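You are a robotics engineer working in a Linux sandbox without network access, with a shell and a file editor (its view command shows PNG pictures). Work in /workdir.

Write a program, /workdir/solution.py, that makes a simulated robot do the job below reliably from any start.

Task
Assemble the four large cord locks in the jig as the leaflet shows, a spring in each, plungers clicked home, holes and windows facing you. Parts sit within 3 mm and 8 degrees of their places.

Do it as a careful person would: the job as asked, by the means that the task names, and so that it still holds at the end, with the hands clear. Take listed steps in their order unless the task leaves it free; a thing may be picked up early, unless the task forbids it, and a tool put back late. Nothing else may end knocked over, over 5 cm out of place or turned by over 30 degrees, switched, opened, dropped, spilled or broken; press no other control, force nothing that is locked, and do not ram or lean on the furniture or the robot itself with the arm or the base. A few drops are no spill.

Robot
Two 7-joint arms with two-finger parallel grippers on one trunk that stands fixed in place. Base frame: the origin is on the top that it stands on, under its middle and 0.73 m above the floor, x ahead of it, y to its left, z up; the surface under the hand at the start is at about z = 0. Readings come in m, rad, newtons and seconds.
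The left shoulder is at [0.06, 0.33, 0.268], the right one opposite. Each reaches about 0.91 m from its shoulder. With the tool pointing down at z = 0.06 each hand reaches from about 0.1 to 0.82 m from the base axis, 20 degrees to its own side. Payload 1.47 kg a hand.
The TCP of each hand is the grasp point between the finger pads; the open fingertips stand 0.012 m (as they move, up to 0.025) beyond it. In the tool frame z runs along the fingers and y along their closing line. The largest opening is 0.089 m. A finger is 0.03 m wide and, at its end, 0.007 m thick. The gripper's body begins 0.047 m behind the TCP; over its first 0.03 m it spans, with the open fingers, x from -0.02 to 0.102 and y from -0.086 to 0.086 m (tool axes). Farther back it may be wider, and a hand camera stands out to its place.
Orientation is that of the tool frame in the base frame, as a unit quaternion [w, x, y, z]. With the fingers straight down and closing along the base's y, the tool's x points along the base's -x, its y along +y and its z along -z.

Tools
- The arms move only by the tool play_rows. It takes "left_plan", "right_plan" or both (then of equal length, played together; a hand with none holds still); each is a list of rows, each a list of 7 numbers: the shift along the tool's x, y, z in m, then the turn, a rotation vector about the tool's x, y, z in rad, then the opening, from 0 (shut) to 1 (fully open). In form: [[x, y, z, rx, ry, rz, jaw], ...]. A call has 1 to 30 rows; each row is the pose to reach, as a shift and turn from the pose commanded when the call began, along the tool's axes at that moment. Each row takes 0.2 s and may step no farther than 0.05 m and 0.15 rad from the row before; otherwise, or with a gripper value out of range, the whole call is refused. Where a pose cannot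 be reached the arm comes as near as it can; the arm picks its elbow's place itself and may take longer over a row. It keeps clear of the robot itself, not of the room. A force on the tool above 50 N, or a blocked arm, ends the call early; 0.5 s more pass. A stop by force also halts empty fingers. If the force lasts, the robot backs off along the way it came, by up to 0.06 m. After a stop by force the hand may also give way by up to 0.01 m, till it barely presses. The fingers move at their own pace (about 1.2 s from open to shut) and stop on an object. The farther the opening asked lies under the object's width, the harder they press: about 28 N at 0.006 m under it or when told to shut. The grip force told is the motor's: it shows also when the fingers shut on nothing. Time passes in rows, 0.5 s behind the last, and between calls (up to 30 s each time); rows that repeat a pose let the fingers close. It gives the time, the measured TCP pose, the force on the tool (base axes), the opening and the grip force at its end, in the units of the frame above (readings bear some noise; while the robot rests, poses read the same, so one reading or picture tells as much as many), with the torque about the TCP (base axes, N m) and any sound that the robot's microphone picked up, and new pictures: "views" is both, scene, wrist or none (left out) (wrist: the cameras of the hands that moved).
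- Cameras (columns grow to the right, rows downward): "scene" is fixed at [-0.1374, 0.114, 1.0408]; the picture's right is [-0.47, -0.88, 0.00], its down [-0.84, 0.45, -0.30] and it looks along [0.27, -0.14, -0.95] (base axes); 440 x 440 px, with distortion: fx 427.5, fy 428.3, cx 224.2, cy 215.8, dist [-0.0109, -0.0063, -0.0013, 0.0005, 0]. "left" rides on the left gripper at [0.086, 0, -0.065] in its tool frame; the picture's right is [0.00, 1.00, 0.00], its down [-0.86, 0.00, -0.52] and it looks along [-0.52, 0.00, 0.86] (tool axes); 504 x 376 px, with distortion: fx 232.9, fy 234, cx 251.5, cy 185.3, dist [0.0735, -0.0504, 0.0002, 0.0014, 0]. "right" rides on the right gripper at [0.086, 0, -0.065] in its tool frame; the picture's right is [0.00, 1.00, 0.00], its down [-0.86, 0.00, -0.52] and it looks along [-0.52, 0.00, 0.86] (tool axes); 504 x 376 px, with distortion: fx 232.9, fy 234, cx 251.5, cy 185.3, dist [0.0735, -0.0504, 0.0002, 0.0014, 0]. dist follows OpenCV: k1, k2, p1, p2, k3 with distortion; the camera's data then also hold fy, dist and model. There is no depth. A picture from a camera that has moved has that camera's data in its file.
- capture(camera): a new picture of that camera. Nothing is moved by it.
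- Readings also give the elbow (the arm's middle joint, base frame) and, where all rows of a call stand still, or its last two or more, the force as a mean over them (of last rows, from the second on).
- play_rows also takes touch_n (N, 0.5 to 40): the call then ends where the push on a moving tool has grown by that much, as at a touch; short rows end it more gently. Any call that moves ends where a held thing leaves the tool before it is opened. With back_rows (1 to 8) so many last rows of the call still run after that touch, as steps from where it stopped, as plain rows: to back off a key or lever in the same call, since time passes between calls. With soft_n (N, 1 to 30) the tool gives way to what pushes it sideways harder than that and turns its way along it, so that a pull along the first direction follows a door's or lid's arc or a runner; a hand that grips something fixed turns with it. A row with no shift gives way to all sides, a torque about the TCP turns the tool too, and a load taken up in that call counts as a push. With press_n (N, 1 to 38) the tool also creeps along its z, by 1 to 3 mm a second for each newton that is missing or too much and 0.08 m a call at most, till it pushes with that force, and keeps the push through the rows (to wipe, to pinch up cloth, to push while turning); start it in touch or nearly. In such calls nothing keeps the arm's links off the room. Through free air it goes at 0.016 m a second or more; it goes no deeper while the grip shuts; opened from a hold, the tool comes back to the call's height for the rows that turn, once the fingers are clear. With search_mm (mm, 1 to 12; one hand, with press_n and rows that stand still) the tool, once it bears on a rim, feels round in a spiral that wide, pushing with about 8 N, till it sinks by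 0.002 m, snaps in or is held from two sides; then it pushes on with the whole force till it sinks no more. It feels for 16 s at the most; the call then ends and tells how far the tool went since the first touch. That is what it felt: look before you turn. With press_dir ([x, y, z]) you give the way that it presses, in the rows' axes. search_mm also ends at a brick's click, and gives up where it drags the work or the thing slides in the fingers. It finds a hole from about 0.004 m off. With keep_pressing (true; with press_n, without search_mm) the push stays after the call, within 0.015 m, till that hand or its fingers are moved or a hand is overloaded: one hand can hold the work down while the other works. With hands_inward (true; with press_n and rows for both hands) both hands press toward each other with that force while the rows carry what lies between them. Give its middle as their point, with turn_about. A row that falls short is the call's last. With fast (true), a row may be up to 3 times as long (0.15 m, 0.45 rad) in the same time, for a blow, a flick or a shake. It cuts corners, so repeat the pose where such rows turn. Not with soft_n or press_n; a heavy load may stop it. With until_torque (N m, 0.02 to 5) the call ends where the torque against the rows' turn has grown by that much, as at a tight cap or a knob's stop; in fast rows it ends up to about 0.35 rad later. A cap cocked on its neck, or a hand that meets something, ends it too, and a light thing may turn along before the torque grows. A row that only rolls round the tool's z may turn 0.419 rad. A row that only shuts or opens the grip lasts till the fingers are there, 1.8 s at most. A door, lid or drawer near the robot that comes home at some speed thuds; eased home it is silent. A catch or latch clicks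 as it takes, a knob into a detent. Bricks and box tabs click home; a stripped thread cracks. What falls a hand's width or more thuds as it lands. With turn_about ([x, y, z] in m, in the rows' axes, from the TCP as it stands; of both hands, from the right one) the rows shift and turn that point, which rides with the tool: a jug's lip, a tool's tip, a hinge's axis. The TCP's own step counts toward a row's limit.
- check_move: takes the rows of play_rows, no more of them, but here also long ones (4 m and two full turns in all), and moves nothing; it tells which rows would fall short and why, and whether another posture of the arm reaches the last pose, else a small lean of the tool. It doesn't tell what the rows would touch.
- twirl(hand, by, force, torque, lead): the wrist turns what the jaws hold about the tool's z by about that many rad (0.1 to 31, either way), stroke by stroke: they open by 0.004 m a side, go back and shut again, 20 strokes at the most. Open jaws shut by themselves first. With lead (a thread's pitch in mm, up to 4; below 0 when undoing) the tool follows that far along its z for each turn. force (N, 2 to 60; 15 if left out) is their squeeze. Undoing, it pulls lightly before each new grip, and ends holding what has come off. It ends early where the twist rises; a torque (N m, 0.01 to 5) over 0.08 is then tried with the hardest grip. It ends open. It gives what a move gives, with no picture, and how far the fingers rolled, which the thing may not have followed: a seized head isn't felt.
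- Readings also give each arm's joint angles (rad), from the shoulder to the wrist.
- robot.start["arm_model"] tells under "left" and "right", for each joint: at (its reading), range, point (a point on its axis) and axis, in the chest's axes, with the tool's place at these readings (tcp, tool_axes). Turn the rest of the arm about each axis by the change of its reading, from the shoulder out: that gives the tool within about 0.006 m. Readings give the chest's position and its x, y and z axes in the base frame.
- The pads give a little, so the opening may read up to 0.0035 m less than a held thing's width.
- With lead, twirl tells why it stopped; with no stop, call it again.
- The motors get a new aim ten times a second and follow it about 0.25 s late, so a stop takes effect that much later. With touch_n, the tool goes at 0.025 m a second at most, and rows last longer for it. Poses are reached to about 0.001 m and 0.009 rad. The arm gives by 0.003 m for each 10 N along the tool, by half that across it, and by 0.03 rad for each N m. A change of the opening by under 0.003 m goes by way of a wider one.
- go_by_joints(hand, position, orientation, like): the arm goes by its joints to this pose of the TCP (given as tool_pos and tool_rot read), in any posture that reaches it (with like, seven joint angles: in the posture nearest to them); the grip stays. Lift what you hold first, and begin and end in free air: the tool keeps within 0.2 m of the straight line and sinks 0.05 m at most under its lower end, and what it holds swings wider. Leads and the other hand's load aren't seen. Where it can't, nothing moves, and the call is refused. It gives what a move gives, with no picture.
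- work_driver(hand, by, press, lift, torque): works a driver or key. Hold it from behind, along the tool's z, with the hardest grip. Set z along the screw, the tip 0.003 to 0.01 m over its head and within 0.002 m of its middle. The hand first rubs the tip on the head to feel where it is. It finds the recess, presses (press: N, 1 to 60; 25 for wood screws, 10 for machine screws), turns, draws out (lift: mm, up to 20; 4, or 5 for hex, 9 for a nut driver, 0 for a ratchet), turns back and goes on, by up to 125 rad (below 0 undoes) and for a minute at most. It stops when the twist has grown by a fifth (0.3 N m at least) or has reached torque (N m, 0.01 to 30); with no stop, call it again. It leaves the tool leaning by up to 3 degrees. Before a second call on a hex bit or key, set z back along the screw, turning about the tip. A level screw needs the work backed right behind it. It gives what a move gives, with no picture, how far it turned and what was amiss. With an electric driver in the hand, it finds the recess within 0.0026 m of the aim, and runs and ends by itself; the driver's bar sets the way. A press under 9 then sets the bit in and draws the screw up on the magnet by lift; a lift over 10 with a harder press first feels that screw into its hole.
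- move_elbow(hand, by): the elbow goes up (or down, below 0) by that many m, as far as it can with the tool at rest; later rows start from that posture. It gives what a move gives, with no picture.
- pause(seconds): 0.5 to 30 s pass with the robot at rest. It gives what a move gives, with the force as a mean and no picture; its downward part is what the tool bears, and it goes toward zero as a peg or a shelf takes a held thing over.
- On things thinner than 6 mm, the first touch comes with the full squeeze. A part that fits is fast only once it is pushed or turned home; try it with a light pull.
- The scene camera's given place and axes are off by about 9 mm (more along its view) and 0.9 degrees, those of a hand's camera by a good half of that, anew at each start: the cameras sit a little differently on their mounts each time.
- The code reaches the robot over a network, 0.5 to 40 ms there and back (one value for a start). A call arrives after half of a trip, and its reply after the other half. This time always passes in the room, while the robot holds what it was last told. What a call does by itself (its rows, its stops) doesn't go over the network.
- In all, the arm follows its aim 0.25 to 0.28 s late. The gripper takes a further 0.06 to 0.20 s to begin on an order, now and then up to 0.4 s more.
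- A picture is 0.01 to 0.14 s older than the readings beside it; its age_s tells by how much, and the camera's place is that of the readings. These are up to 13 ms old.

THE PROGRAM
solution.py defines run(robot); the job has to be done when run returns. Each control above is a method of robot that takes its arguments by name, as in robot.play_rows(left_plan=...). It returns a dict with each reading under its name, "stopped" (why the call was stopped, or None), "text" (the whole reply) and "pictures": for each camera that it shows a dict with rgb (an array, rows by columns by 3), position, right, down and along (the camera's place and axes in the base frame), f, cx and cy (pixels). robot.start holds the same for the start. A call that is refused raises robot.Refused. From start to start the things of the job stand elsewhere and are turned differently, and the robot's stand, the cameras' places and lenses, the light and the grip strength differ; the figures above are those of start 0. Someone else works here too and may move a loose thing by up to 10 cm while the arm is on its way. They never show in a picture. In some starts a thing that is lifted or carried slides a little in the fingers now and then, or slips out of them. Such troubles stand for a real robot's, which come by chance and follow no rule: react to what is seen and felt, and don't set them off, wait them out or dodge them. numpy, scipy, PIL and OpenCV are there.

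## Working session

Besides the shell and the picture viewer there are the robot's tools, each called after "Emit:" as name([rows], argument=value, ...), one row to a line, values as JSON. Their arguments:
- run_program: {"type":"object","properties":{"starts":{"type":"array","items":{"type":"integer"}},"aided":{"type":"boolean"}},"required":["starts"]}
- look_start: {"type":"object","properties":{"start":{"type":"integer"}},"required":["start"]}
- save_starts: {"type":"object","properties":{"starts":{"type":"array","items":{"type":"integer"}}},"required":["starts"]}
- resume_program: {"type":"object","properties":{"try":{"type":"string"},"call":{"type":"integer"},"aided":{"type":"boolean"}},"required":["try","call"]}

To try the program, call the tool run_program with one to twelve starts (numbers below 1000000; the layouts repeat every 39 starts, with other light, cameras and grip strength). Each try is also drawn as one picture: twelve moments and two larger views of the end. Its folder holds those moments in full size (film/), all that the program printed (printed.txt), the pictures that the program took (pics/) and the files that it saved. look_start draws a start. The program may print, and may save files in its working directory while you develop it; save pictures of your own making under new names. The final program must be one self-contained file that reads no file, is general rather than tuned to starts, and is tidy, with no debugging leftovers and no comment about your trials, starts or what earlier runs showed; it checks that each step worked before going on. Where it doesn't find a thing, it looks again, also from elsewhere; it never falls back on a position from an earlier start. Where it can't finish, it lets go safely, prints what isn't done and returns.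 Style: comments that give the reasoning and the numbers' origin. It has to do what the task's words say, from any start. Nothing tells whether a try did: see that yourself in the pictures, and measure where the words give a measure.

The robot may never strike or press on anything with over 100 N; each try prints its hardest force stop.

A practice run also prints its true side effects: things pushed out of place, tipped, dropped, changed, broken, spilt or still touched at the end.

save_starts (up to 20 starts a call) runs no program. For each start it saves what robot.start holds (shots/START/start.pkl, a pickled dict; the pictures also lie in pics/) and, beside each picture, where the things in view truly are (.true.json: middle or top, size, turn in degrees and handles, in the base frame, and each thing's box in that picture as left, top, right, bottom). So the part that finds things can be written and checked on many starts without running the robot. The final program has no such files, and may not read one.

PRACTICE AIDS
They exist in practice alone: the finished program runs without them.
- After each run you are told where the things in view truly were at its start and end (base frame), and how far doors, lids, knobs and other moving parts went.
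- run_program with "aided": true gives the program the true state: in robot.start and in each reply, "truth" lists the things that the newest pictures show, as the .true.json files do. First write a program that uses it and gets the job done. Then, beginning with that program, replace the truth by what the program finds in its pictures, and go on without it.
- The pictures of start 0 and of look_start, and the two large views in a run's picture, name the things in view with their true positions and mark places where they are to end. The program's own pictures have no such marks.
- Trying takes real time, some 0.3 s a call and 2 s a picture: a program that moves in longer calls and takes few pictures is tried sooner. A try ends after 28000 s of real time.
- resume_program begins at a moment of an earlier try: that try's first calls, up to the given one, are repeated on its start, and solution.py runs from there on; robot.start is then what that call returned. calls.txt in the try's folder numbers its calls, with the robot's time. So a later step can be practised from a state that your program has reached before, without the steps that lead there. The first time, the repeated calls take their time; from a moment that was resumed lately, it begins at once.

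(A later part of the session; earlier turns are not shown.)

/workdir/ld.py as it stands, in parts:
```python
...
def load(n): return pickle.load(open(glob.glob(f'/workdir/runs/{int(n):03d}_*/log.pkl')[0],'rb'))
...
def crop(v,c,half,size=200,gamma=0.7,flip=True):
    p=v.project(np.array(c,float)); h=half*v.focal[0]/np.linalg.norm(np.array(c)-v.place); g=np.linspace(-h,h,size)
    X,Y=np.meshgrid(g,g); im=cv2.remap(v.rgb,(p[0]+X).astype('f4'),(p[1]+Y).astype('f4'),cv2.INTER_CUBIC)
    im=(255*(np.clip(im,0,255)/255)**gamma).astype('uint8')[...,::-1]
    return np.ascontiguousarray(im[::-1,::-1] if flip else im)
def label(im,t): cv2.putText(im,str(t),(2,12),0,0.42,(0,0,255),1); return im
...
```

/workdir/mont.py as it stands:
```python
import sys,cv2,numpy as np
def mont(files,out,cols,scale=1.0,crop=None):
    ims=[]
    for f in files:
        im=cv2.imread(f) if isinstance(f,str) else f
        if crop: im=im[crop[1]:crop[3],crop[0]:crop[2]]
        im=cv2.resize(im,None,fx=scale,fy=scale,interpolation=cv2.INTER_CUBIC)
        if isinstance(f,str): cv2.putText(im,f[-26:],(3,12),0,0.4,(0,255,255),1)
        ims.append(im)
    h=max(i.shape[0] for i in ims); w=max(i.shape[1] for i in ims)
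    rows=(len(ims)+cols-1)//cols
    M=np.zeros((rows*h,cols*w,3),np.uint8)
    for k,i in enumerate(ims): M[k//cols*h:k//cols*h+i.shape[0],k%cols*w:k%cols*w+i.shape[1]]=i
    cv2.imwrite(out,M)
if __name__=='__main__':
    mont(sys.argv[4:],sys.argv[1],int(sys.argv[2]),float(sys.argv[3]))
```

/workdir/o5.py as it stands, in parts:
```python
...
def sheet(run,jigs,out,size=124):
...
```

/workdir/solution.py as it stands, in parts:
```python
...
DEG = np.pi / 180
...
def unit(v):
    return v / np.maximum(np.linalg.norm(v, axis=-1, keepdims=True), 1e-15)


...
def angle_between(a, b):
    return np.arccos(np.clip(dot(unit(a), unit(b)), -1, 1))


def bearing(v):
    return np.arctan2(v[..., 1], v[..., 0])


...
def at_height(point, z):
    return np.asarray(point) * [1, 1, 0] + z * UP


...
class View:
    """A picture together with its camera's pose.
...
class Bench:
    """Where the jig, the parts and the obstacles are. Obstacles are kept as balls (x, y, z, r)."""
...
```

Emit:
run_program(starts=[1013,1102,1187,1260,1350,1434,1526,1608,1717,1809], aided=false)

```text
start 1013: the program ran to its end; ended at 991 s after 423 calls; force stops 0; side effects: none; picture: runs/042_start1013/film.png
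truly, at the start (base frame, m): large lock shell middle [0.223, 0.032, 0.011], turned 171.0 degrees; large lock shell middle [0.383, 0.293, 0.011], turned 131.0 degrees; large lock shell middle [0.234, 0.155, 0.011], turned -109.0 degrees; lock spring middle [0.225, -0.054, 0.007], turned -116.0 degrees; large lock shell middle [0.349, 0.407, 0.011], turned 144.0 degrees; large lock plunger middle [0.326, -0.077, 0.01], turned 75.0 degrees; large lock plunger middle [0.121, 0.014, 0.01], turned -5.0 degrees; large lock plunger middle [0.128, 0.179, 0.01], turned -31.0 degrees; large lock plunger middle [0.125, 0.138, 0.01], turned 97.0 degrees; stock carton middle [0.635, 0.403, 0.147], turned -85.0 degrees; cord lock leaflet middle [0.604, 0.12, 0.133], turned -90.0 degrees; spring block middle [0.41, 0.12, 0.006], turned -90.0 degrees; stock carton middle [0.635, 0.397, 0.105], turned -89.0 degrees; stock carton middle [0.635, 0.403, 0.063], turned -93.0 degrees; stock carton middle [0.635, 0.397, 0.021], turned -88.0 degrees; cord spool middle [0.625, -0.15, 0.038], turned -160.0 degrees
truly, at the end (base frame, m): large lock shell middle [0.314, 0.096, 0.026], turned -91.0 degrees; large lock shell middle [0.314, 0.145, 0.026], turned 89.0 degrees; lock spring middle [0.313, 0.095, 0.024], turned 110.0 degrees; large lock shell middle [0.315, 0.194, 0.026], turned -92.0 degrees; large lock shell middle [0.316, 0.045, 0.026], turned 92.0 degrees; large lock plunger middle [0.314, 0.095, 0.037], turned -90.0 degrees; large lock plunger middle [0.316, 0.045, 0.037], turned -89.0 degrees; large lock plunger middle [0.315, 0.194, 0.037], turned 90.0 degrees; large lock plunger middle [0.314, 0.145, 0.037], turned 90.0 degrees; buckle leaflet middle [0.604, -0.58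, 0.133], turned -90.0 degrees; stock carton middle [0.635, 0.403, 0.147], turned -85.0 degrees; stock carton middle [0.635, 0.397, 0.105], turned -89.0 degrees; black buckle body middle [0.344, -0.342, 0.007], turned -82.0 degrees; blue buckle body middle [0.426, -0.343, 0.006], turned -84.0 degrees; stock carton middle [0.635, 0.403, 0.063], turned -93.0 degrees; red buckle body middle [0.253, -0.342, 0.006], turned -80.0 degrees
Setback: the beige shell is not as it was.
The spring in shell 1 leans; rocking the shell.
Setback: the fingers got no proper hold of the steel spring.
The spring in shell 4 leans; rocking the shell.
All four locks are assembled.

start 1102: the program ran to its end; ended at 869 s after 366 calls; force stops 0; side effects: none; picture: runs/042_start1102/film.png
truly, at the start (base frame, m): large lock shell middle [0.21, 0.368, 0.011], turned -47.0 degrees; large lock shell middle [0.125, 0.079, 0.011], turned -145.0 degrees; lock spring middle [0.227, 0.083, 0.007], turned -117.0 degrees; large lock shell middle [0.381, 0.221, 0.011], turned -175.0 degrees; large lock shell middle [0.162, 0.026, 0.011], turned 39.0 degrees; lock spring middle [0.215, 0.109, 0.007], turned 79.0 degrees; large lock plunger middle [0.224, -0.101, 0.01], turned 8.0 degrees; large lock plunger middle [0.29, -0.13, 0.01], turned -36.0 degrees; large lock plunger middle [0.319, 0.109, 0.01], turned -9.0 degrees; large lock plunger middle [0.211, -0.026, 0.01], turned -107.0 degrees; stock carton middle [0.585, 0.353, 0.147], turned -85.0 degrees; stock carton middle [0.585, 0.347, 0.105], turned -89.0 degrees; stock carton middle [0.585, 0.353, 0.063], turned -93.0 degrees; cord lock leaflet middle [0.548, 0.063, 0.133], turned -90.0 degrees; stock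 carton middle [0.585, 0.347, 0.021], turned -88.0 degrees; spring block middle [0.36, 0.07, 0.006], turned -90.0 degrees
truly, at the end (base frame, m): large lock shell middle [0.265, 0.045, 0.026], turned -90.0 degrees; lock spring middle [0.265, 0.045, 0.024], turned -4.0 degrees; large lock shell middle [0.266, -0.005, 0.026], turned -89.0 degrees; large lock shell middle [0.265, 0.145, 0.026], turned 89.0 degrees; large lock shell middle [0.266, 0.095, 0.026], turned 90.0 degrees; large lock plunger middle [0.265, 0.045, 0.037], turned 90.0 degrees; large lock plunger middle [0.266, -0.005, 0.037], turned -90.0 degrees; large lock plunger middle [0.265, 0.145, 0.037], turned 90.0 degrees; large lock plunger middle [0.266, 0.095, 0.037], turned 90.0 degrees; buckle leaflet middle [0.554, -0.63, 0.133], turned -90.0 degrees; stock carton middle [0.585, 0.353, 0.147], turned -85.0 degrees; black buckle body middle [0.294, -0.392, 0.007], turned -82.0 degrees; stock carton middle [0.585, 0.347, 0.105], turned -89.0 degrees; red buckle body middle [0.203, -0.392, 0.006], turned -80.0 degrees; stock carton middle [0.585, 0.353, 0.063], turned -93.0 degrees
The spring in shell 2 leans; rocking the shell.
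The spring in shell 4 leans; rocking the shell.
All four locks are assembled.

start 1187: the program ran to its end; ended at 781 s after 332 calls; force stops 0; side effects: none; picture: runs/042_start1187/film.png
truly, at the start (base frame, m): large lock shell middle [0.201, 0.239, 0.011], turned -88.0 degrees; large lock shell middle [0.206, 0.303, 0.011], turned 83.0 degrees; lock spring middle [0.203, 0.191, 0.007], turned 73.0 degrees; large lock shell middle [0.231, 0.401, 0.011], turned -5.0 degrees; large lock shell middle [0.278, 0.275, 0.011], turned 144.0 degrees; lock spring middle [0.206, -0.009, 0.007], turned 145.0 degrees; large lock plunger middle [0.294, -0.085, 0.01], turned -65.0 degrees; large lock plunger middle [0.375, 0.214, 0.01], turned 56.0 degrees; large lock plunger middle [0.308, 0.141, 0.01], turned 61.0 degrees; large lock plunger middle [0.189, -0.071, 0.01], turned 74.0 degrees; cord lock leaflet middle [0.557, 0.068, 0.133], turned -90.0 degrees; stock carton middle [0.585, 0.353, 0.147], turned -85.0 degrees; spring block middle [0.36, 0.07, 0.006], turned -90.0 degrees; stock carton middle [0.585, 0.347, 0.105], turned -89.0 degrees; stock carton middle [0.585, 0.353, 0.063], turned -93.0 degrees; stock carton middle [0.585, 0.347, 0.021], turned -88.0 degrees
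truly, at the end (base frame, m): large lock shell middle [0.265, 0.144, 0.026], turned -89.0 degrees; lock spring middle [0.264, 0.046, 0.024], turned -90.0 degrees; large lock shell middle [0.265, -0.005, 0.026], turned 90.0 degrees; large lock shell middle [0.264, 0.046, 0.026], turned -89.0 degrees; large lock shell middle [0.264, 0.096, 0.026], turned 91.0 degrees; large lock plunger middle [0.264, 0.046, 0.037], turned 89.0 degrees; large lock plunger middle [0.265, -0.005, 0.037], turned 90.0 degrees; large lock plunger middle [0.265, 0.144, 0.037], turned -87.0 degrees; large lock plunger middle [0.264, 0.096, 0.037], turned 91.0 degrees; buckle leaflet middle [0.554, -0.63, 0.133], turned -90.0 degrees; stock carton middle [0.585, 0.353, 0.147], turned -85.0 degrees; black buckle body middle [0.294, -0.392, 0.007], turned -82.0 degrees; stock carton middle [0.585, 0.347, 0.105], turned -89.0 degrees; red buckle body middle [0.203, -0.392, 0.006], turned -80.0 degrees; stock carton middle [0.585, 0.353, 0.063], turned -93.0 degrees
All four locks are assembled.

start 1260: the program ran to its end; ended at 1720 s after 707 calls; force stops 0; side effects: none; picture: runs/042_start1260/film.png
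truly, at the start (base frame, m): large lock shell middle [0.131, 0.058, 0.011], turned -163.0 degrees; lock spring middle [0.272, 0.233, 0.007], turned -70.0 degrees; large lock shell middle [0.065, 0.216, 0.011], turned -19.0 degrees; lock spring middle [0.298, 0.209, 0.007], turned 170.0 degrees; large lock shell middle [0.08, 0.133, 0.011], turned -88.0 degrees; large lock shell middle [0.416, 0.208, 0.011], turned 119.0 degrees; lock spring middle [0.308, 0.164, 0.007], turned 51.0 degrees; large lock plunger middle [0.226, 0.148, 0.01], turned 3.0 degrees; large lock plunger middle [0.172, 0.002, 0.01], turned -93.0 degrees; large lock plunger middle [0.423, 0.003, 0.01], turned 152.0 degrees; large lock plunger middle [0.306, -0.011, 0.01], turned 23.0 degrees; cord lock leaflet middle [0.561, 0.073, 0.133], turned -90.0 degrees; stock carton middle [0.585, 0.353, 0.147], turned -85.0 degrees; stock carton middle [0.585, 0.347, 0.105], turned -89.0 degrees; spring block middle [0.36, 0.07, 0.006], turned -90.0 degrees; stock carton middle [0.585, 0.353, 0.063], turned -93.0 degrees
truly, at the end (base frame, m): large lock shell middle [0.265, 0.144, 0.026], turned 91.0 degrees; lock spring middle [0.265, 0.045, 0.024], turned -163.0 degrees; large lock shell middle [0.265, -0.006, 0.026], turned 90.0 degrees; large lock shell middle [0.265, 0.044, 0.026], turned -89.0 degrees; large lock shell middle [0.265, 0.094, 0.026], turned -90.0 degrees; large lock plunger middle [0.265, 0.144, 0.037], turned -91.0 degrees; large lock plunger middle [0.265, 0.094, 0.037], turned 92.0 degrees; large lock plunger middle [0.265, 0.044, 0.037], turned -91.0 degrees; large lock plunger middle [0.265, -0.006, 0.037], turned 90.0 degrees; buckle leaflet middle [0.554, -0.63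, 0.133], turned -90.0 degrees; blue buckle body middle [0.376, -0.393, 0.006], turned -84.0 degrees; stock carton middle [0.585, 0.353, 0.147], turned -85.0 degrees; black buckle body middle [0.294, -0.392, 0.007], turned -82.0 degrees; stock carton middle [0.585, 0.347, 0.105], turned -89.0 degrees; red buckle body middle [0.203, -0.392, 0.006], turned -80.0 degrees; cord spool middle [0.555, -0.355, 0.038], turned -52.0 degrees
The black shell in nest 1 is turned by 36 degrees; turning it back.
The black shell in nest 3 is turned by -40 degrees; turning it back.
The black shell in nest 3 is turned by -39 degrees; turning it back.
Setback: the steel spring is not as it was.
The spring in shell 1 leans; rocking the shell.
The spring in shell 3 leans; rocking the shell.
The black shell in nest 3 is turned by 41 degrees; turning it back.
All four locks are assembled.

start 1350: the program ran to its end; ended at 910 s after 403 calls; force stops 0; side effects: none; picture: runs/042_start1350/film.png
truly, at the start (base frame, m): large lock shell middle [0.245, 0.386, 0.011], turned -89.0 degrees; lock spring middle [0.214, 0.35, 0.007], turned -96.0 degrees; large lock shell middle [0.4, 0.568, 0.011], turned 138.0 degrees; large lock shell middle [0.441, 0.482, 0.011], turned 122.0 degrees; large lock shell middle [0.165, 0.561, 0.011], turned -87.0 degrees; large lock plunger middle [0.431, 0.118, 0.01], turned 122.0 degrees; large lock plunger middle [0.31, 0.171, 0.01], turned -13.0 degrees; large lock plunger middle [0.158, 0.328, 0.01], turned -133.0 degrees; large lock plunger middle [0.275, 0.287, 0.01], turned -44.0 degrees; yellow buckle body middle [0.344, -0.02, 0.006], turned -104.0 degrees; green buckle body middle [0.263, -0.017, 0.006], turned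 -95.0 degrees; black buckle body middle [0.344, -0.092, 0.007], turned -82.0 degrees; blue buckle body middle [0.426, -0.093, 0.006], turned -84.0 degrees; cord spool middle [0.605, -0.055, 0.038], turned -52.0 degrees; red buckle body middle [0.253, -0.092, 0.006], turned -80.0 degrees; cord spool middle [0.625, 0.1, 0.038], turned -160.0 degrees
truly, at the end (base frame, m): large lock shell middle [0.314, 0.445, 0.026], turned -90.0 degrees; large lock shell middle [0.314, 0.395, 0.026], turned 90.0 degrees; large lock shell middle [0.313, 0.345, 0.026], turned 90.0 degrees; large lock shell middle [0.314, 0.295, 0.026], turned -91.0 degrees; lock spring middle [0.313, 0.345, 0.024], turned -162.0 degrees; large lock plunger middle [0.314, 0.445, 0.037], turned 90.0 degrees; large lock plunger middle [0.314, 0.295, 0.037], turned -89.0 degrees; large lock plunger middle [0.314, 0.345, 0.037], turned 90.0 degrees; large lock plunger middle [0.314, 0.395, 0.037], turned -93.0 degrees; stock carton middle [0.635, 0.653, 0.147], turned -85.0 degrees; stock carton middle [0.635, 0.647, 0.105], turned -89.0 degrees; stock carton middle [0.635, 0.653, 0.063], turned -93.0 degrees; stock carton middle [0.635, 0.647, 0.021], turned -88.0 degrees; spring block middle [0.41, 0.37, 0.006], turned -90.0 degrees; cord lock leaflet middle [0.604, 0.37, 0.133], turned -90.0 degrees
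Setback: the black plunger slipped out of the fingers.
All four locks are assembled.

start 1434: the program ran to its end; ended at 776 s after 338 calls; force stops 0; side effects: none; picture: runs/042_start1434/film.png
truly, at the start (base frame, m): large lock shell middle [0.235, 0.418, 0.011], turned -179.0 degrees; large lock shell middle [0.409, 0.477, 0.011], turned -58.0 degrees; lock spring middle [0.427, 0.429, 0.007], turned -148.0 degrees; large lock shell middle [0.323, 0.471, 0.011], turned 65.0 degrees; lock spring middle [0.359, 0.313, 0.007], turned -35.0 degrees; large lock shell middle [0.368, 0.406, 0.011], turned 16.0 degrees; lock spring middle [0.48, 0.079, 0.007], turned -121.0 degrees; large lock plunger middle [0.409, 0.322, 0.01], turned -70.0 degrees; large lock plunger middle [0.277, 0.181, 0.01], turned 126.0 degrees; large lock plunger middle [0.287, -0.045, 0.01], turned -95.0 degrees; large lock plunger middle [0.097, 0.052, 0.01], turned 94.0 degrees; stock carton middle [0.635, 0.503, 0.147], turned -85.0 degrees; stock carton middle [0.635, 0.497, 0.105], turned -89.0 degrees; cord lock leaflet middle [0.604, 0.22, 0.133], turned -90.0 degrees; cord spool middle [0.625, -0.05, 0.038], turned -160.0 degrees; stock carton middle [0.635, 0.503, 0.063], turned -93.0 degrees
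truly, at the end (base frame, m): large lock shell middle [0.314, 0.295, 0.026], turned 90.0 degrees; large lock shell middle [0.315, 0.145, 0.026], turned -90.0 degrees; lock spring middle [0.314, 0.195, 0.024], turned -164.0 degrees; large lock shell middle [0.314, 0.195, 0.026], turned 91.0 degrees; large lock shell middle [0.315, 0.245, 0.026], turned -90.0 degrees; large lock plunger middle [0.314, 0.295, 0.037], turned -90.0 degrees; large lock plunger middle [0.315, 0.245, 0.037], turned -92.0 degrees; large lock plunger middle [0.314, 0.195, 0.037], turned -89.0 degrees; large lock plunger middle [0.315, 0.145, 0.037], turned 90.0 degrees; stock carton middle [0.635, 0.503, 0.147], turned -85.0 degrees; buckle leaflet middle [0.604, -0.48, 0.133], turned -90.0 degrees; stock carton middle [0.635, 0.497, 0.105], turned -89.0 degrees; stock carton middle [0.635, 0.503, 0.063], turned -93.0 degrees; stock carton middle [0.635, 0.497, 0.021], turned -88.0 degrees
The spring in shell 3 leans; rocking the shell.
All four locks are assembled.

start 1526: the program ran to its end; ended at 853 s after 353 calls; force stops 0; side effects: none; picture: runs/042_start1526/film.png
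truly, at the start (base frame, m): large lock shell middle [0.267, 0.258, 0.011], turned 37.0 degrees; lock spring middle [0.365, 0.325, 0.007], turned -102.0 degrees; large lock shell middle [0.415, 0.138, 0.011], turned 58.0 degrees; large lock shell middle [0.201, 0.104, 0.011], turned 101.0 degrees; large lock shell middle [0.108, 0.072, 0.011], turned -100.0 degrees; lock spring middle [0.402, 0.017, 0.007], turned -34.0 degrees; large lock plunger middle [0.227, -0.002, 0.01], turned -22.0 degrees; large lock plunger middle [0.367, -0.072, 0.01], turned 62.0 degrees; large lock plunger middle [0.21, -0.118, 0.01], turned -9.0 degrees; large lock plunger middle [0.36, -0.03, 0.01], turned -152.0 degrees; stock carton middle [0.585, 0.353, 0.147], turned -85.0 degrees; cord lock leaflet middle [0.554, 0.07, 0.133], turned -90.0 degrees; stock carton middle [0.585, 0.347, 0.105], turned -89.0 degrees; stock carton middle [0.585, 0.353, 0.063], turned -93.0 degrees; cord spool middle [0.575, -0.2, 0.038], turned -160.0 degrees; stock carton middle [0.585, 0.347, 0.021], turned -88.0 degrees
truly, at the end (base frame, m): large lock shell middle [0.266, 0.045, 0.026], turned 91.0 degrees; large lock shell middle [0.266, -0.005, 0.026], turned -91.0 degrees; large lock shell middle [0.266, 0.145, 0.026], turned 88.0 degrees; large lock shell middle [0.266, 0.095, 0.026], turned -91.0 degrees; lock spring middle [0.265, 0.045, 0.024], turned 110.0 degrees; large lock plunger middle [0.266, 0.145, 0.037], turned 90.0 degrees; large lock plunger middle [0.266, -0.005, 0.037], turned 91.0 degrees; large lock plunger middle [0.266, 0.045, 0.037], turned 89.0 degrees; large lock plunger middle [0.266, 0.095, 0.037], turned 89.0 degrees; buckle leaflet middle [0.554, -0.63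, 0.133], turned -90.0 degrees; stock carton middle [0.585, 0.353, 0.147], turned -85.0 degrees; blue buckle body middle [0.376, -0.393, 0.006], turned -84.0 degrees; black buckle body middle [0.294, -0.392, 0.007], turned -82.0 degrees; stock carton middle [0.585, 0.347, 0.105], turned -89.0 degrees; red buckle body middle [0.203, -0.392, 0.006], turned -80.0 degrees; cord spool middle [0.555, -0.355, 0.038], turned -52.0 degrees
The beige shell in nest 2 is turned by -6 degrees; turning it back.
All four locks are assembled.

start 1608: the program ran to its end; ended at 1195 s after 502 calls; force stops 0; side effects: none; picture: runs/042_start1608/film.png
truly, at the start (base frame, m): large lock shell middle [0.191, 0.511, 0.011], turned 149.0 degrees; large lock shell middle [0.344, 0.522, 0.011], turned 129.0 degrees; large lock shell middle [0.336, 0.435, 0.011], turned 83.0 degrees; large lock shell middle [0.27, 0.487, 0.011], turned 172.0 degrees; large lock plunger middle [0.382, -0.077, 0.01], turned -22.0 degrees; large lock plunger middle [0.205, 0.35, 0.01], turned -53.0 degrees; large lock plunger middle [0.466, 0.289, 0.01], turned 64.0 degrees; large lock plunger middle [0.48, -0.083, 0.01], turned -48.0 degrees; cord lock leaflet middle [0.604, 0.22, 0.133], turned -90.0 degrees; spring block middle [0.41, 0.22, 0.006], turned -90.0 degrees; cord spool middle [0.625, -0.05, 0.038], turned -160.0 degrees; cord spool middle [0.665, -0.13, 0.038], turned -104.0 degrees; yellow buckle body middle [0.344, -0.17, 0.006], turned -104.0 degrees; cord spool middle [0.605, -0.205, 0.038], turned -52.0 degrees; green buckle body middle [0.263, -0.167, 0.006], turned -95.0 degrees; blue buckle body middle [0.426, -0.243, 0.006], turned -84.0 degrees
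truly, at the end (base frame, m): large lock shell middle [0.315, 0.195, 0.026], turned 90.0 degrees; large lock shell middle [0.314, 0.145, 0.026], turned 90.0 degrees; large lock shell middle [0.316, 0.293, 0.026], turned 90.0 degrees; lock spring middle [0.314, 0.195, 0.024], turned 28.0 degrees; large lock shell middle [0.315, 0.244, 0.026], turned -91.0 degrees; large lock plunger middle [0.315, 0.195, 0.037], turned -90.0 degrees; large lock plunger middle [0.315, 0.244, 0.037], turned -90.0 degrees; large lock plunger middle [0.315, 0.293, 0.037], turned -91.0 degrees; large lock plunger middle [0.314, 0.145, 0.037], turned -90.0 degrees; stock carton middle [0.635, 0.503, 0.147], turned -85.0 degrees; buckle leaflet middle [0.604, -0.48, 0.133], turned -90.0 degrees; stock carton middle [0.635, 0.497, 0.105], turned -89.0 degrees; stock carton middle [0.635, 0.503, 0.063], turned -93.0 degrees; stock carton middle [0.635, 0.497, 0.021], turned -88.0 degrees
All four locks are assembled.

start 1717: the program ran to its end; ended at 827 s after 368 calls; force stops 0; side effects: none; picture: runs/042_start1717/film.png
truly, at the start (base frame, m): large lock shell middle [0.4, 0.385, 0.011], turned -37.0 degrees; large lock shell middle [0.138, 0.266, 0.011], turned 134.0 degrees; lock spring middle [0.27, 0.054, 0.007], turned 63.0 degrees; large lock shell middle [0.227, 0.271, 0.011], turned 9.0 degrees; lock spring middle [0.269, 0.14, 0.007], turned -62.0 degrees; large lock shell middle [0.216, 0.368, 0.011], turned -91.0 degrees; lock spring middle [0.473, -0.059, 0.007], turned 7.0 degrees; large lock plunger middle [0.229, -0.071, 0.01], turned 175.0 degrees; large lock plunger middle [0.252, 0.197, 0.01], turned -63.0 degrees; large lock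 plunger middle [0.471, 0.115, 0.01], turned 41.0 degrees; large lock plunger middle [0.366, -0.182, 0.01], turned -4.0 degrees; spring block middle [0.41, 0.12, 0.006], turned -90.0 degrees; cord lock leaflet middle [0.598, 0.123, 0.133], turned -90.0 degrees; stock carton middle [0.635, 0.403, 0.147], turned -85.0 degrees; stock carton middle [0.635, 0.397, 0.105], turned -89.0 degrees; stock carton middle [0.635, 0.403, 0.063], turned -93.0 degrees
truly, at the end (base frame, m): large lock shell middle [0.315, 0.095, 0.026], turned -90.0 degrees; lock spring middle [0.314, 0.095, 0.024], turned 118.0 degrees; large lock shell middle [0.314, 0.145, 0.026], turned -90.0 degrees; large lock shell middle [0.315, 0.194, 0.026], turned -90.0 degrees; large lock shell middle [0.314, 0.044, 0.026], turned -90.0 degrees; large lock plunger middle [0.315, 0.095, 0.037], turned -91.0 degrees; large lock plunger middle [0.314, 0.145, 0.037], turned -92.0 degrees; large lock plunger middle [0.315, 0.194, 0.037], turned 90.0 degrees; large lock plunger middle [0.314, 0.044, 0.037], turned 90.0 degrees; buckle leaflet middle [0.604, -0.58, 0.133], turned -90.0 degrees; stock carton middle [0.635, 0.403, 0.147], turned -85.0 degrees; stock carton middle [0.635, 0.397, 0.105], turned -89.0 degrees; black buckle body middle [0.344, -0.342, 0.007], turned -82.0 degrees; stock carton middle [0.635, 0.403, 0.063], turned -93.0 degrees; red buckle body middle [0.253, -0.342, 0.006], turned -80.0 degrees
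The spring in shell 4 leans; rocking the shell.
All four locks are assembled.

start 1809: the program ran to its end; ended at 1156 s after 499 calls; force stops 0; side effects: none; picture: runs/042_start1809/film.png
truly, at the start (base frame, m): large lock shell middle [0.18, 0.403, 0.011], turned 119.0 degrees; lock spring middle [0.2, 0.149, 0.007], turned 53.0 degrees; large lock shell middle [0.206, 0.315, 0.011], turned -121.0 degrees; lock spring middle [0.207, 0.455, 0.007], turned 124.0 degrees; large lock shell middle [0.088, 0.413, 0.011], turned 140.0 degrees; lock spring middle [0.227, 0.405, 0.007], turned 144.0 degrees; large lock shell middle [0.365, 0.576, 0.011], turned -40.0 degrees; large lock plunger middle [0.317, 0.327, 0.01], turned 112.0 degrees; large lock plunger middle [0.282, 0.152, 0.01], turned -114.0 degrees; large lock plunger middle [0.356, 0.506, 0.01], turned -73.0 degrees; large lock plunger middle [0.182, 0.256, 0.01], turned 26.0 degrees; yellow buckle body middle [0.294, -0.02, 0.006], turned -104.0 degrees; cord spool middle [0.575, 0.1, 0.038], turned -160.0 degrees; cord spool middle [0.555, -0.055, 0.038], turned -52.0 degrees; blue buckle body middle [0.376, -0.093, 0.006], turned -84.0 degrees; black buckle body middle [0.294, -0.092, 0.007], turned -82.0 degrees
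truly, at the end (base frame, m): large lock shell middle [0.265, 0.445, 0.026], turned 92.0 degrees; large lock shell middle [0.264, 0.395, 0.026], turned 89.0 degrees; large lock shell middle [0.264, 0.344, 0.026], turned 90.0 degrees; large lock shell middle [0.265, 0.295, 0.026], turned -90.0 degrees; lock spring middle [0.264, 0.344, 0.024], turned 97.0 degrees; large lock plunger middle [0.265, 0.445, 0.037], turned 91.0 degrees; large lock plunger middle [0.264, 0.395, 0.037], turned -91.0 degrees; large lock plunger middle [0.264, 0.344, 0.037], turned -91.0 degrees; large lock plunger middle [0.265, 0.295, 0.037], turned -90.0 degrees; stock carton middle [0.585, 0.653, 0.147], turned -85.0 degrees; stock carton middle [0.585, 0.647, 0.105], turned -89.0 degrees; stock carton middle [0.585, 0.653, 0.063], turned -93.0 degrees; cord lock leaflet middle [0.522, 0.371, 0.133], turned -90.0 degrees; spring block middle [0.36, 0.37, 0.006], turned -90.0 degrees; buckle leaflet middle [0.554, -0.33, 0.133], turned -90.0 degrees
The spring in shell 1 leans; rocking the shell.
The spring in shell 4 leans; rocking the shell.
Setback: nest 3 is out of reach.
All four locks are assembled.
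```

```bash
cd /workdir && md5sum solution.py old/final_042.py runs/042_start1013/solution.py && cat o5.py && ls runs | grep 042 && for s in 1013 1102 1187 1260 1350 1434 1526 1608 1717 1809; do echo "== $s"; cat runs/042_start$s/printed.txt; done; grep -o '"[a-z ]*leaflet"[^}]*' -r shots/15/*.json shots/15/pics/*.json 2>/dev/null | head
```

```text
e8a5560d64783bb0a30e856b6e150438  solution.py
e8a5560d64783bb0a30e856b6e150438  old/final_042.py
e8a5560d64783bb0a30e856b6e150438  runs/042_start1013/solution.py
# last close picture of each lock, from the program's own pictures
from ld import *
import json
def sheet(run,jigs,out,size=124):
    rows=[]
    for s,(x,y,yaw) in jigs.items():
        b=Bench(np.array([x,y,0]),yaw*DEG); ims=[]
        fs=sorted(glob.glob(f'runs/{run}_start{s}/pics/*_left.json')+glob.glob(f'runs/{run}_start{s}/pics/*_right.json'),key=lambda f:int(f.split('/')[-1].split('_')[0]))
        for n in b.nests:
            c=at_height(n.centre,0.033)
            for f in fs[::-1]:
                d=json.load(open(f)); r=c-d['position']
                if np.linalg.norm(r)<0.125 and angle_between(r,np.array(d['along']))<0.5 and unit(r)[2]>-0.7: break
            d['rgb']=cv2.imread(f[:-4]+'png')[...,::-1]
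            ims.append(label(crop(View(d),c,0.026,size),f"{s} n{n.number} #{f.split('/')[-1][:3]}"))
        rows.append(np.hstack(ims))
    while len(rows)%3: rows.append(rows[0]*0)
    cv2.imwrite(out,np.vstack([np.hstack([np.pad(r,((2,2),(8,8),(0,0))) for r in rows[i:i+3]]) for i in range(0,len(rows),3)]))
if __name__=='__main__':
    sheet('040',{301:(.315,.12,0),344:(.315,.37,0),412:(.428,-.449,-135),487:(.265,.07,0),533:(.315,.47,0),608:(.315,.37,0),671:(.265,.07,0),729:(.315,.12,0),796:(.265,.07,0),850:(.265,.07,0),913:(.265,.07,0),978:(.315,.42,0)},'v/a.png')
    sheet('040',{978:(.315,.42,0)},'v/b.png',330); im=cv2.imread('v/b.png'); cv2.imwrite('v/b.png',im[:,:im.shape[1]//3])
042_start1013
042_start1102
042_start1187
042_start1260
042_start1350
042_start1434
042_start1526
042_start1608
042_start1717
042_start1809
== 1013
Setback: the beige shell is not as it was.
The spring in shell 1 leans; rocking the shell.
Setback: the fingers got no proper hold of the steel spring.
The spring in shell 4 leans; rocking the shell.
All four locks are assembled.
== 1102
The spring in shell 2 leans; rocking the shell.
The spring in shell 4 leans; rocking the shell.
All four locks are assembled.
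== 1187
All four locks are assembled.
== 1260
The black shell in nest 1 is turned by 36 degrees; turning it back.
The black shell in nest 3 is turned by -40 degrees; turning it back.
The black shell in nest 3 is turned by -39 degrees; turning it back.
Setback: the steel spring is not as it was.
The spring in shell 1 leans; rocking the shell.
The spring in shell 3 leans; rocking the shell.
The black shell in nest 3 is turned by 41 degrees; turning it back.
All four locks are assembled.
== 1350
Setback: the black plunger slipped out of the fingers.
All four locks are assembled.
== 1434
The spring in shell 3 leans; rocking the shell.
All four locks are assembled.
== 1526
The beige shell in nest 2 is turned by -6 degrees; turning it back.
All four locks are assembled.
== 1608
All four locks are assembled.
== 1717
The spring in shell 4 leans; rocking the shell.
All four locks are assembled.
== 1809
The spring in shell 1 leans; rocking the shell.
The spring in shell 4 leans; rocking the shell.
Setback: nest 3 is out of reach.
All four locks are assembled.
shots/15/pics/000_left.true.json:"cord lock leaflet", "centre": [0.522, 0.371, 0.133], "size": [0.42, 0.193, 0.265], "yaw": -90.0, "tilt": 0, "foot_top_z": [0.0, 0.265], "box": [-50, 259, 201, 444]
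shots/15/pics/000_right.true.json:"cord lock leaflet", "centre": [0.522, 0.371, 0.133], "size": [0.42, 0.193, 0.265], "yaw": -90.0, "tilt": 0, "foot_top_z": [0.0, 0.265], "box": [350, 9, 538, 404]
shots/15/pics/000_scene.true.json:"cord lock leaflet", "centre": [0.522, 0.371, 0.133], "size": [0.42, 0.193, 0.265], "yaw": -90.0, "tilt": 0, "foot_top_z": [0.0, 0.265], "box": [283, 64, 451, 305]
```

View /workdir/runs/042_start1809/film.png

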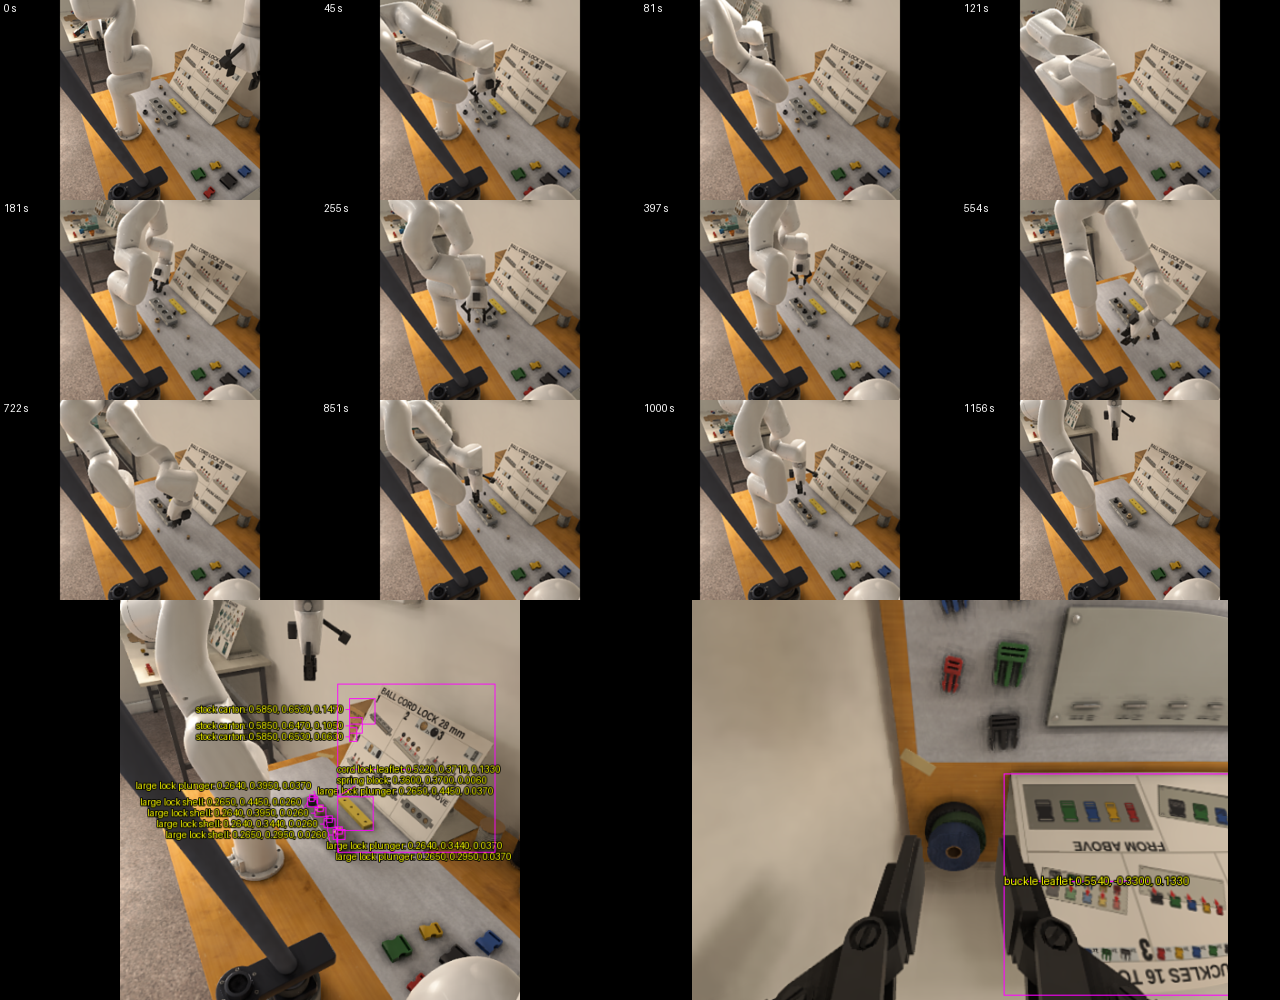

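```bash
cd /workdir && python -c "
from o5 import *
sheet('042',{1013:(.315,.12,0),1102:(.265,.07,0),1187:(.265,.07,0),1260:(.265,.07,0),1350:(.315,.37,0),1434:(.315,.22,0),1526:(.265,.07,0),1608:(.315,.22,0),1717:(.315,.12,0),1809:(.265,.37,0)},'v/a.png')
"
```

```text
(no output)
```

View /workdir/v/a.png

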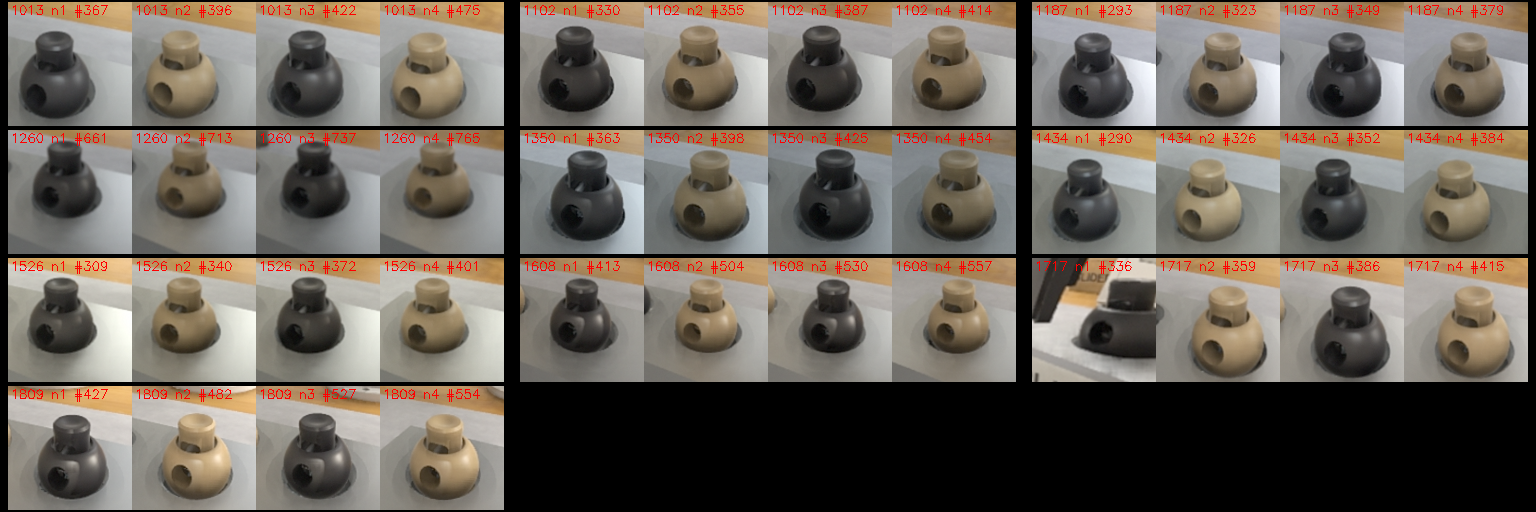

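```bash
cd /workdir && grep -n "turning it back" -B45 -A30 solution.py | sed -n 1,140p; ls runs/042_start1260/pics | wc -l
```

```text
1979-        return poses[chosen]
1980-
1981-    def put_shell(self, nest):
1982-        """The fingers cannot enter the nest: they let go just above the jig."""
1983-        arm = self.main
1984-        over = self.bring_over(nest, JIG_TOP + 6 * MM)
1985-        if arm.feel_for(shifted(over, (JIG_TOP + 1 * MM - hand_corners(over, arm.opening)[:, 2].min()) * UP)) > 6 * MM:
1986-            nest.expect(SHELL)
1987-            raise Setback(f"nest {nest.number} is not empty")
1988-        self.let_go(arm)
1989-
1990-    def put_spring(self, nest):
1991-        """Its fall drives it into the pocket at the bottom of the bore."""
1992-        self.bring_over(nest, SHELL_TOP + 6 * MM)
1993-        self.let_go(self.main)
1994-
1995-    def put_plunger(self, nest):
1996-        arm, gap = self.main, 4 * MM
1997-        over = self.bring_over(nest, SHELL_TOP + gap)
1998-        if has_turned(self.scene(arm, NEST_FLOOR), arm.held.moved(arm.place, arm.axes)):  # once clicked, it turns no more
1999-            raise Setback("the plunger has turned in the fingers")
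2000-        if arm.feel_for(shifted(over, -(gap + 5 * MM) * UP)) > 2.5 * MM:
2001-            nest.expect(SPRING)
2002-            raise Setback(f"the plunger does not enter shell {nest.number}")
2003-        over = shifted(over, at_height(nest.centre - nest.parts[SPRING].centre, 0))
2004-        arm.straight(shifted(over, -(gap + 5 * MM) * UP))  # the plunger draws the shell to the middle of its nest
2005-        # It clicks at about 5 N. The aim is 4 mm too deep, as the arm gives and the plunger may slide in the pads.
2006-        for force in (9, 14):
2007-            arm.straight(shifted(over, (FOOT_IN_JIG[PLUNGER] - SHELL_TOP - gap - 4 * MM) * UP), touch_n=force)
2008-            if "snap" in str(arm.reply.get("heard")):
2009-                nest.clicked = True
2010-                return self.let_go(arm)
2011-        nest.expect(SPRING)
2012-        raise Setback(f"the plunger does not click in shell {nest.number}")
2013-
2014-    def miss(self, kind, nest):
2015-        del nest.parts[kind]
2016-        self.lost_near(nest.centre, dropped=True)
2017-        raise Setback(f"there is no {kind.name} in nest {nest.number}")
2018-
2019-    def askew(self, part):
2020-        return wrap(bearing(part.hole) - self.bench.yaw, np.pi)
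2021-
2022-    def square_up(self, part, nest, study=None):
2023-        """Turn a part where it sits, till its hole runs from front to back."""
2024:        print(f"The {part} in nest {nest.number} is turned by {self.askew(part) / DEG:.0f} degrees; turning it back.")
2025-        arm = self.main
2026-        if not self.grip(arm, part, self.jig_grasps(part, nest), study):
2027-            raise Setback(f"the {part} in nest {nest.number} cannot be gripped")
2028-        part = arm.held.moved(arm.place, arm.axes)
2029-        arm.straight(poses_holding(part.centre, arm.held.centre, arm.pose[3] - self.askew(part), arm.pose[4]))
2030-        self.let_go(arm)
2031-
2032-    def study_shell(self, nest):
2033-        """Close looks at the shell that should be in a nest. It must not stay on the map as a loose part."""
2034-        nest.expect(SHELL)
2035-        shell = replace(nest.parts[SHELL], hole=heading(self.bench.yaw))
2036-        try:
2037-            study = self.study(shell)
2038-        finally:
2039-            self.bench.forget(shell)
2040-        if study is None or len(study.misses) > 1:  # one look may be deceived by a shell beside the nest
2041-            self.miss(SHELL, nest)
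2042-        return study
2043-
2044-    def check_shell(self, nest):
2045-        study = self.study_shell(nest)
2046-        shell = study.part
2047-        if shell.colour != nest.colour or not shell.upright:
2048-            print(f"The shell in nest {nest.number} does not sit right; taking it out again.")
2049-            self.move_into_open(study)
2050-        elif abs(self.askew(shell)) > self.MOST_ASKEW:
2051-            self.square_up(shell, nest, study)
2052-        else:
2053-            nest.unchecked.discard(SHELL)
2054-
442
```

```bash
cd /workdir && cat > o7.py <<'EOF'
from ld import *
import json
s=1260; b=Bench(np.array([.265,.07,0]),0.0)
fs=sorted(glob.glob(f'runs/042_start{s}/pics/*_left.json'),key=lambda f:int(f.split('/')[-1].split('_')[0]))
rows=[]
for n in (b.nests[0],b.nests[2]):
    c=at_height(n.centre,0.028); ims=[]
    for f in fs:
        d=json.load(open(f)); r=c-d['position']
        if np.linalg.norm(r)<0.13 and angle_between(r,np.array(d['along']))<0.3 and unit(r)[2]>-0.75:
            d['rgb']=cv2.imread(f[:-4]+'png')[...,::-1]
            im=crop(View(d),c,0.022,118)
            im=np.clip(255*(im/255.)**0.6*1.2,0,255).astype(np.uint8)
            ims.append(label(im,f"n{n.number} #{f.split('/')[-1][:3]} {bearing(r)/DEG:.0f}"))
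    while len(ims)%13: ims.append(ims[0]*0)
    rows+= [np.hstack(ims[i:i+13]) for i in range(0,len(ims),13)]
cv2.imwrite('v/b.png',np.vstack(rows))
EOF
python o7.py; grep -n "^class Study" -A110 solution.py
```

```text
1025:class Study:
1026-    """Close looks at one part from several sides, and what they say together."""
1027-
1028-    # A plunger's window is seen best from a little aside: head-on, reflections inside it mislead. Light from one
1029-    # side shifts the fitted outline, which turns the window one way at one end and the other way at the other.
1030-    WINDOW_VIEWS = np.array([33, -33, 213, 147]) * DEG
1031-
1032-    def __init__(self, part):
1033-        self.part, self.looks = part, []
1034-        self.misses = []  # the directions of the looks that did not show it
1035-        self.hole_score = self.end_score = 0.0
1036-
1037-    @property
1038-    def directions(self):
1039-        return np.array([look.direction for look in self.looks])
1040-
1041-    @property
1042-    def sure_of_colour(self):
1043-        return self.part.kind is SPRING or abs(self.part.tone) > 0.15
1044-
1045-    @property
1046-    def sure_of_window(self):
1047-        return self.hole_score > 0.45  # the edges of a plunger's flats, seen from the side, give up to 0.41
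1048-
1049-    @property
1050-    def suffices(self):
1051-        """Is the part known well enough to be put in? In a tight place, two views of a window will do."""
1052-        if self.part.kind is PLUNGER:
1053-            return self.sure_of_colour and self.sure_of_window and len(self.wanted()) <= 2
1054-        return self.sure_of_colour and not len(self.wanted())
1055-
1056-    def add(self, scene, weight=1.0):
1057-        """Take in another picture. False if it does not show the part about where it should be."""
1058-        seen = scene.identify(self.part.centre)
1059-        # After one look, standing and lying along the line of sight may be in doubt, and with them the place.
1060-        if len(self.looks) == 1 and level_distance(self.looks[0].seen.centre, self.part.centre) > 4 * MM:
1061-            seen = max(seen, scene.identify(self.looks[0].seen.centre), key=lambda part: part.belief)
1062-        if self.looks and seen.kind is not self.part.kind:
1063-            same = scene.best(self.part.kind, self.part.centre, 8 * MM)
1064-            if seen.belief > max(same.belief + sum(look.seen.belief for look in self.looks), 3):
1065-                self.looks = []  # it had been taken for the wrong kind
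1066-            else:
1067-                seen = same
1068-        if seen.belief < -3:
1069-            self.misses.append(bearing(self.part.centre - scene.view.place))
1070-            return False
1071-        self.looks.append(Look(scene, seen, weight))
1072-        way = np.argmax(sum(min(look.weight, 1) * look.fits for look in self.looks))
1073-        sightings = [(look.scene, look.scene.refined(look.options[way])) for look in self.looks]
1074-        # Across the line of sight a picture is about three times as exact as along it.
1075-        weights = [look.weight * (np.eye(3) - 0.9 * np.outer(sight, sight))
1076-                   for look, sight in zip(self.looks, heading(self.directions))]
1077-        centre = np.linalg.solve(sum(weights), sum(w @ part.centre for w, (_, part) in zip(weights, sightings)))
1078-        clearest = max(self.looks, key=lambda look: look.seen.belief)
1079-        belief = sum(look.seen.belief + 2 for look in self.looks) - 2  # each has the odds against any one spot, about 7 to 1
1080-        self.part = replace(clearest.options[way], centre=centre, belief=CERTAIN if belief >= 3 else belief,
1081-                            tone=sum(look.seen.tone for look in self.looks))
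1082-        if seen.kind is not SPRING and self.part.upright:
1083-            self.part.hole, self.hole_score = self.find_hole(sightings)
1084-        if seen.kind is PLUNGER:
1085-            self.tell_ends(sightings)
1086-        return True
1087-
1088-    @staticmethod
1089-    def find_hole(sightings):
1090-        yaws = np.arange(180) * DEG
1091-        scores = np.array([scene.hole_fits(part, heading(yaws)) for scene, part in sightings])
1092-        power = 3 if sightings[0][1].kind is SHELL else 2  # one plain sight of it outweighs several faint ones
1093-        total = np.linalg.norm(np.maximum(scores, 0), power, axis=0)
1094-        best = np.argmax(total)
1095-        offsets = wrap(yaws - yaws[best], np.pi)
1096-        crest = np.maximum(total - 0.8 * total[best], 1e-9) * (np.abs(offsets) < 12 * DEG)
1097-        return heading(yaws[best] + crest @ offsets / crest.sum()), total[best]
1098-
1099-    def tell_ends(self, sightings):
1100-        """Turn the plunger end for end if its ends say so. On one that stands, the window's height has a say too."""
1101-        self.end_score = sum(scene.end_evidence(part) for scene, part in sightings)
1102-        if self.part.upright:
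1103-            _, inverted = self.find_hole([(scene, replace(part, axis=-UP)) for scene, part in sightings])
1104-            self.end_score += 3 * (self.hole_score - inverted) + 0.3
1105-        if self.end_score < 0:
1106-            self.part = replace(self.part, axis=-self.part.axis, hole=None)
1107-
1108-    def wanted(self):
1109-        """The directions from one of which another look is needed."""
1110-        part, taken, both_ways = self.part, self.directions, np.array([0, np.pi])
1111-
1112-        def lacking(directions, leeway, period):
1113-            return directions[(np.abs(wrap(directions[:, None] - taken, period)) > leeway).all(1)]
1114-
1115-        if not self.looks and (part.hole is None or not part.upright):
1116-            return np.arange(24) * 15 * DEG
1117-        if self.looks and (part.belief < CERTAIN or not self.sure_of_colour):
1118-            return taken[-1] + np.pi / 2 + both_ways
1119-        if part.kind is PLUNGER and part.upright:
1120-            across = lacking(bearing(part.hole) + np.pi / 2 + both_ways, 35 * DEG, np.pi)
1121-            if len(taken) >= 3 and len(across) and not self.sure_of_window:
1122-                return across
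1123-            return lacking(bearing(part.hole) + self.WINDOW_VIEWS, 17 * DEG, 2 * np.pi)
1124-        if part.kind is SHELL and part.upright:
1125-            if self.hole_score > 0.58:  # shading and highlights give up to 0.45
1126-                return np.zeros(0)
1127-            return both_ways + (bearing(part.hole) if self.hole_score > 0.42 or not self.looks else taken[-1] + 70 * DEG)
1128-        if part.kind is SHELL:  # its mouth may be on any side, or underneath
1129-            return lacking(taken[0] + np.array([90, 180, 270]) * DEG, 45 * DEG, 2 * np.pi)
1130-        if part.kind is PLUNGER and part.lying and abs(self.end_score) < 0.5:
1131-            return bearing(part.axis) + both_ways
1132-        return lacking(taken[0] + np.pi / 2 + both_ways, 45 * DEG, np.pi)
1133-
1134-
1135-# ---------------------------------------------------------------- seeing what is in and over a nest
```

View /workdir/v/b.png

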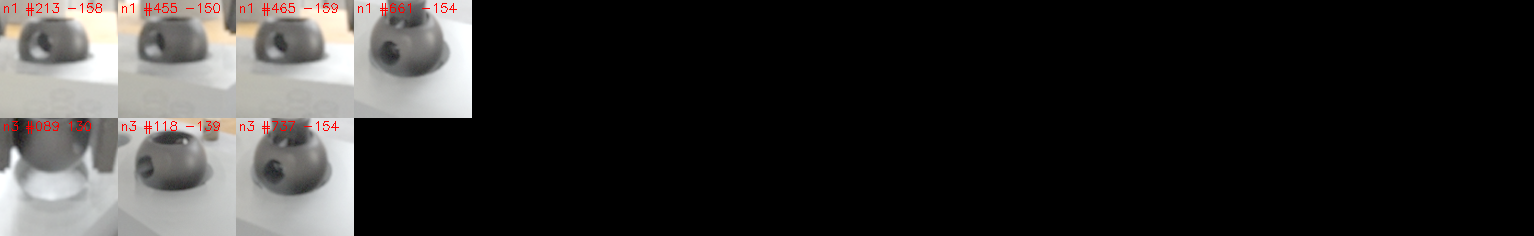

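```bash
cd /workdir && sed -i "s/np.array(d\['along'\]))<0.3 and unit(r)\[2\]>-0.75/np.array(d['along']))<0.6 and unit(r)[2]>-0.8 and int(f.split('\/')[-1][:3])<620/; s/np.linalg.norm(r)<0.13/np.linalg.norm(r)<0.125/" o7.py && python o7.py
```

```text
(no output)
```

View /workdir/v/b.png

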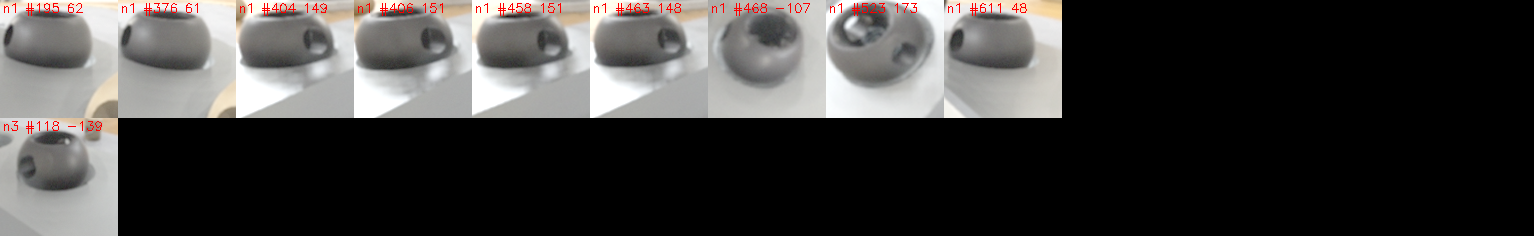

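```bash
cd /workdir && sed -i "s/np.linalg.norm(r)<0.125/np.linalg.norm(r)<0.17/; s/\['along'\]))<0.6 and unit(r)\[2\]>-0.8/['along']))<0.45 and unit(r)[2]>-0.97/" o7.py && python o7.py
```

```text
(no output)
```

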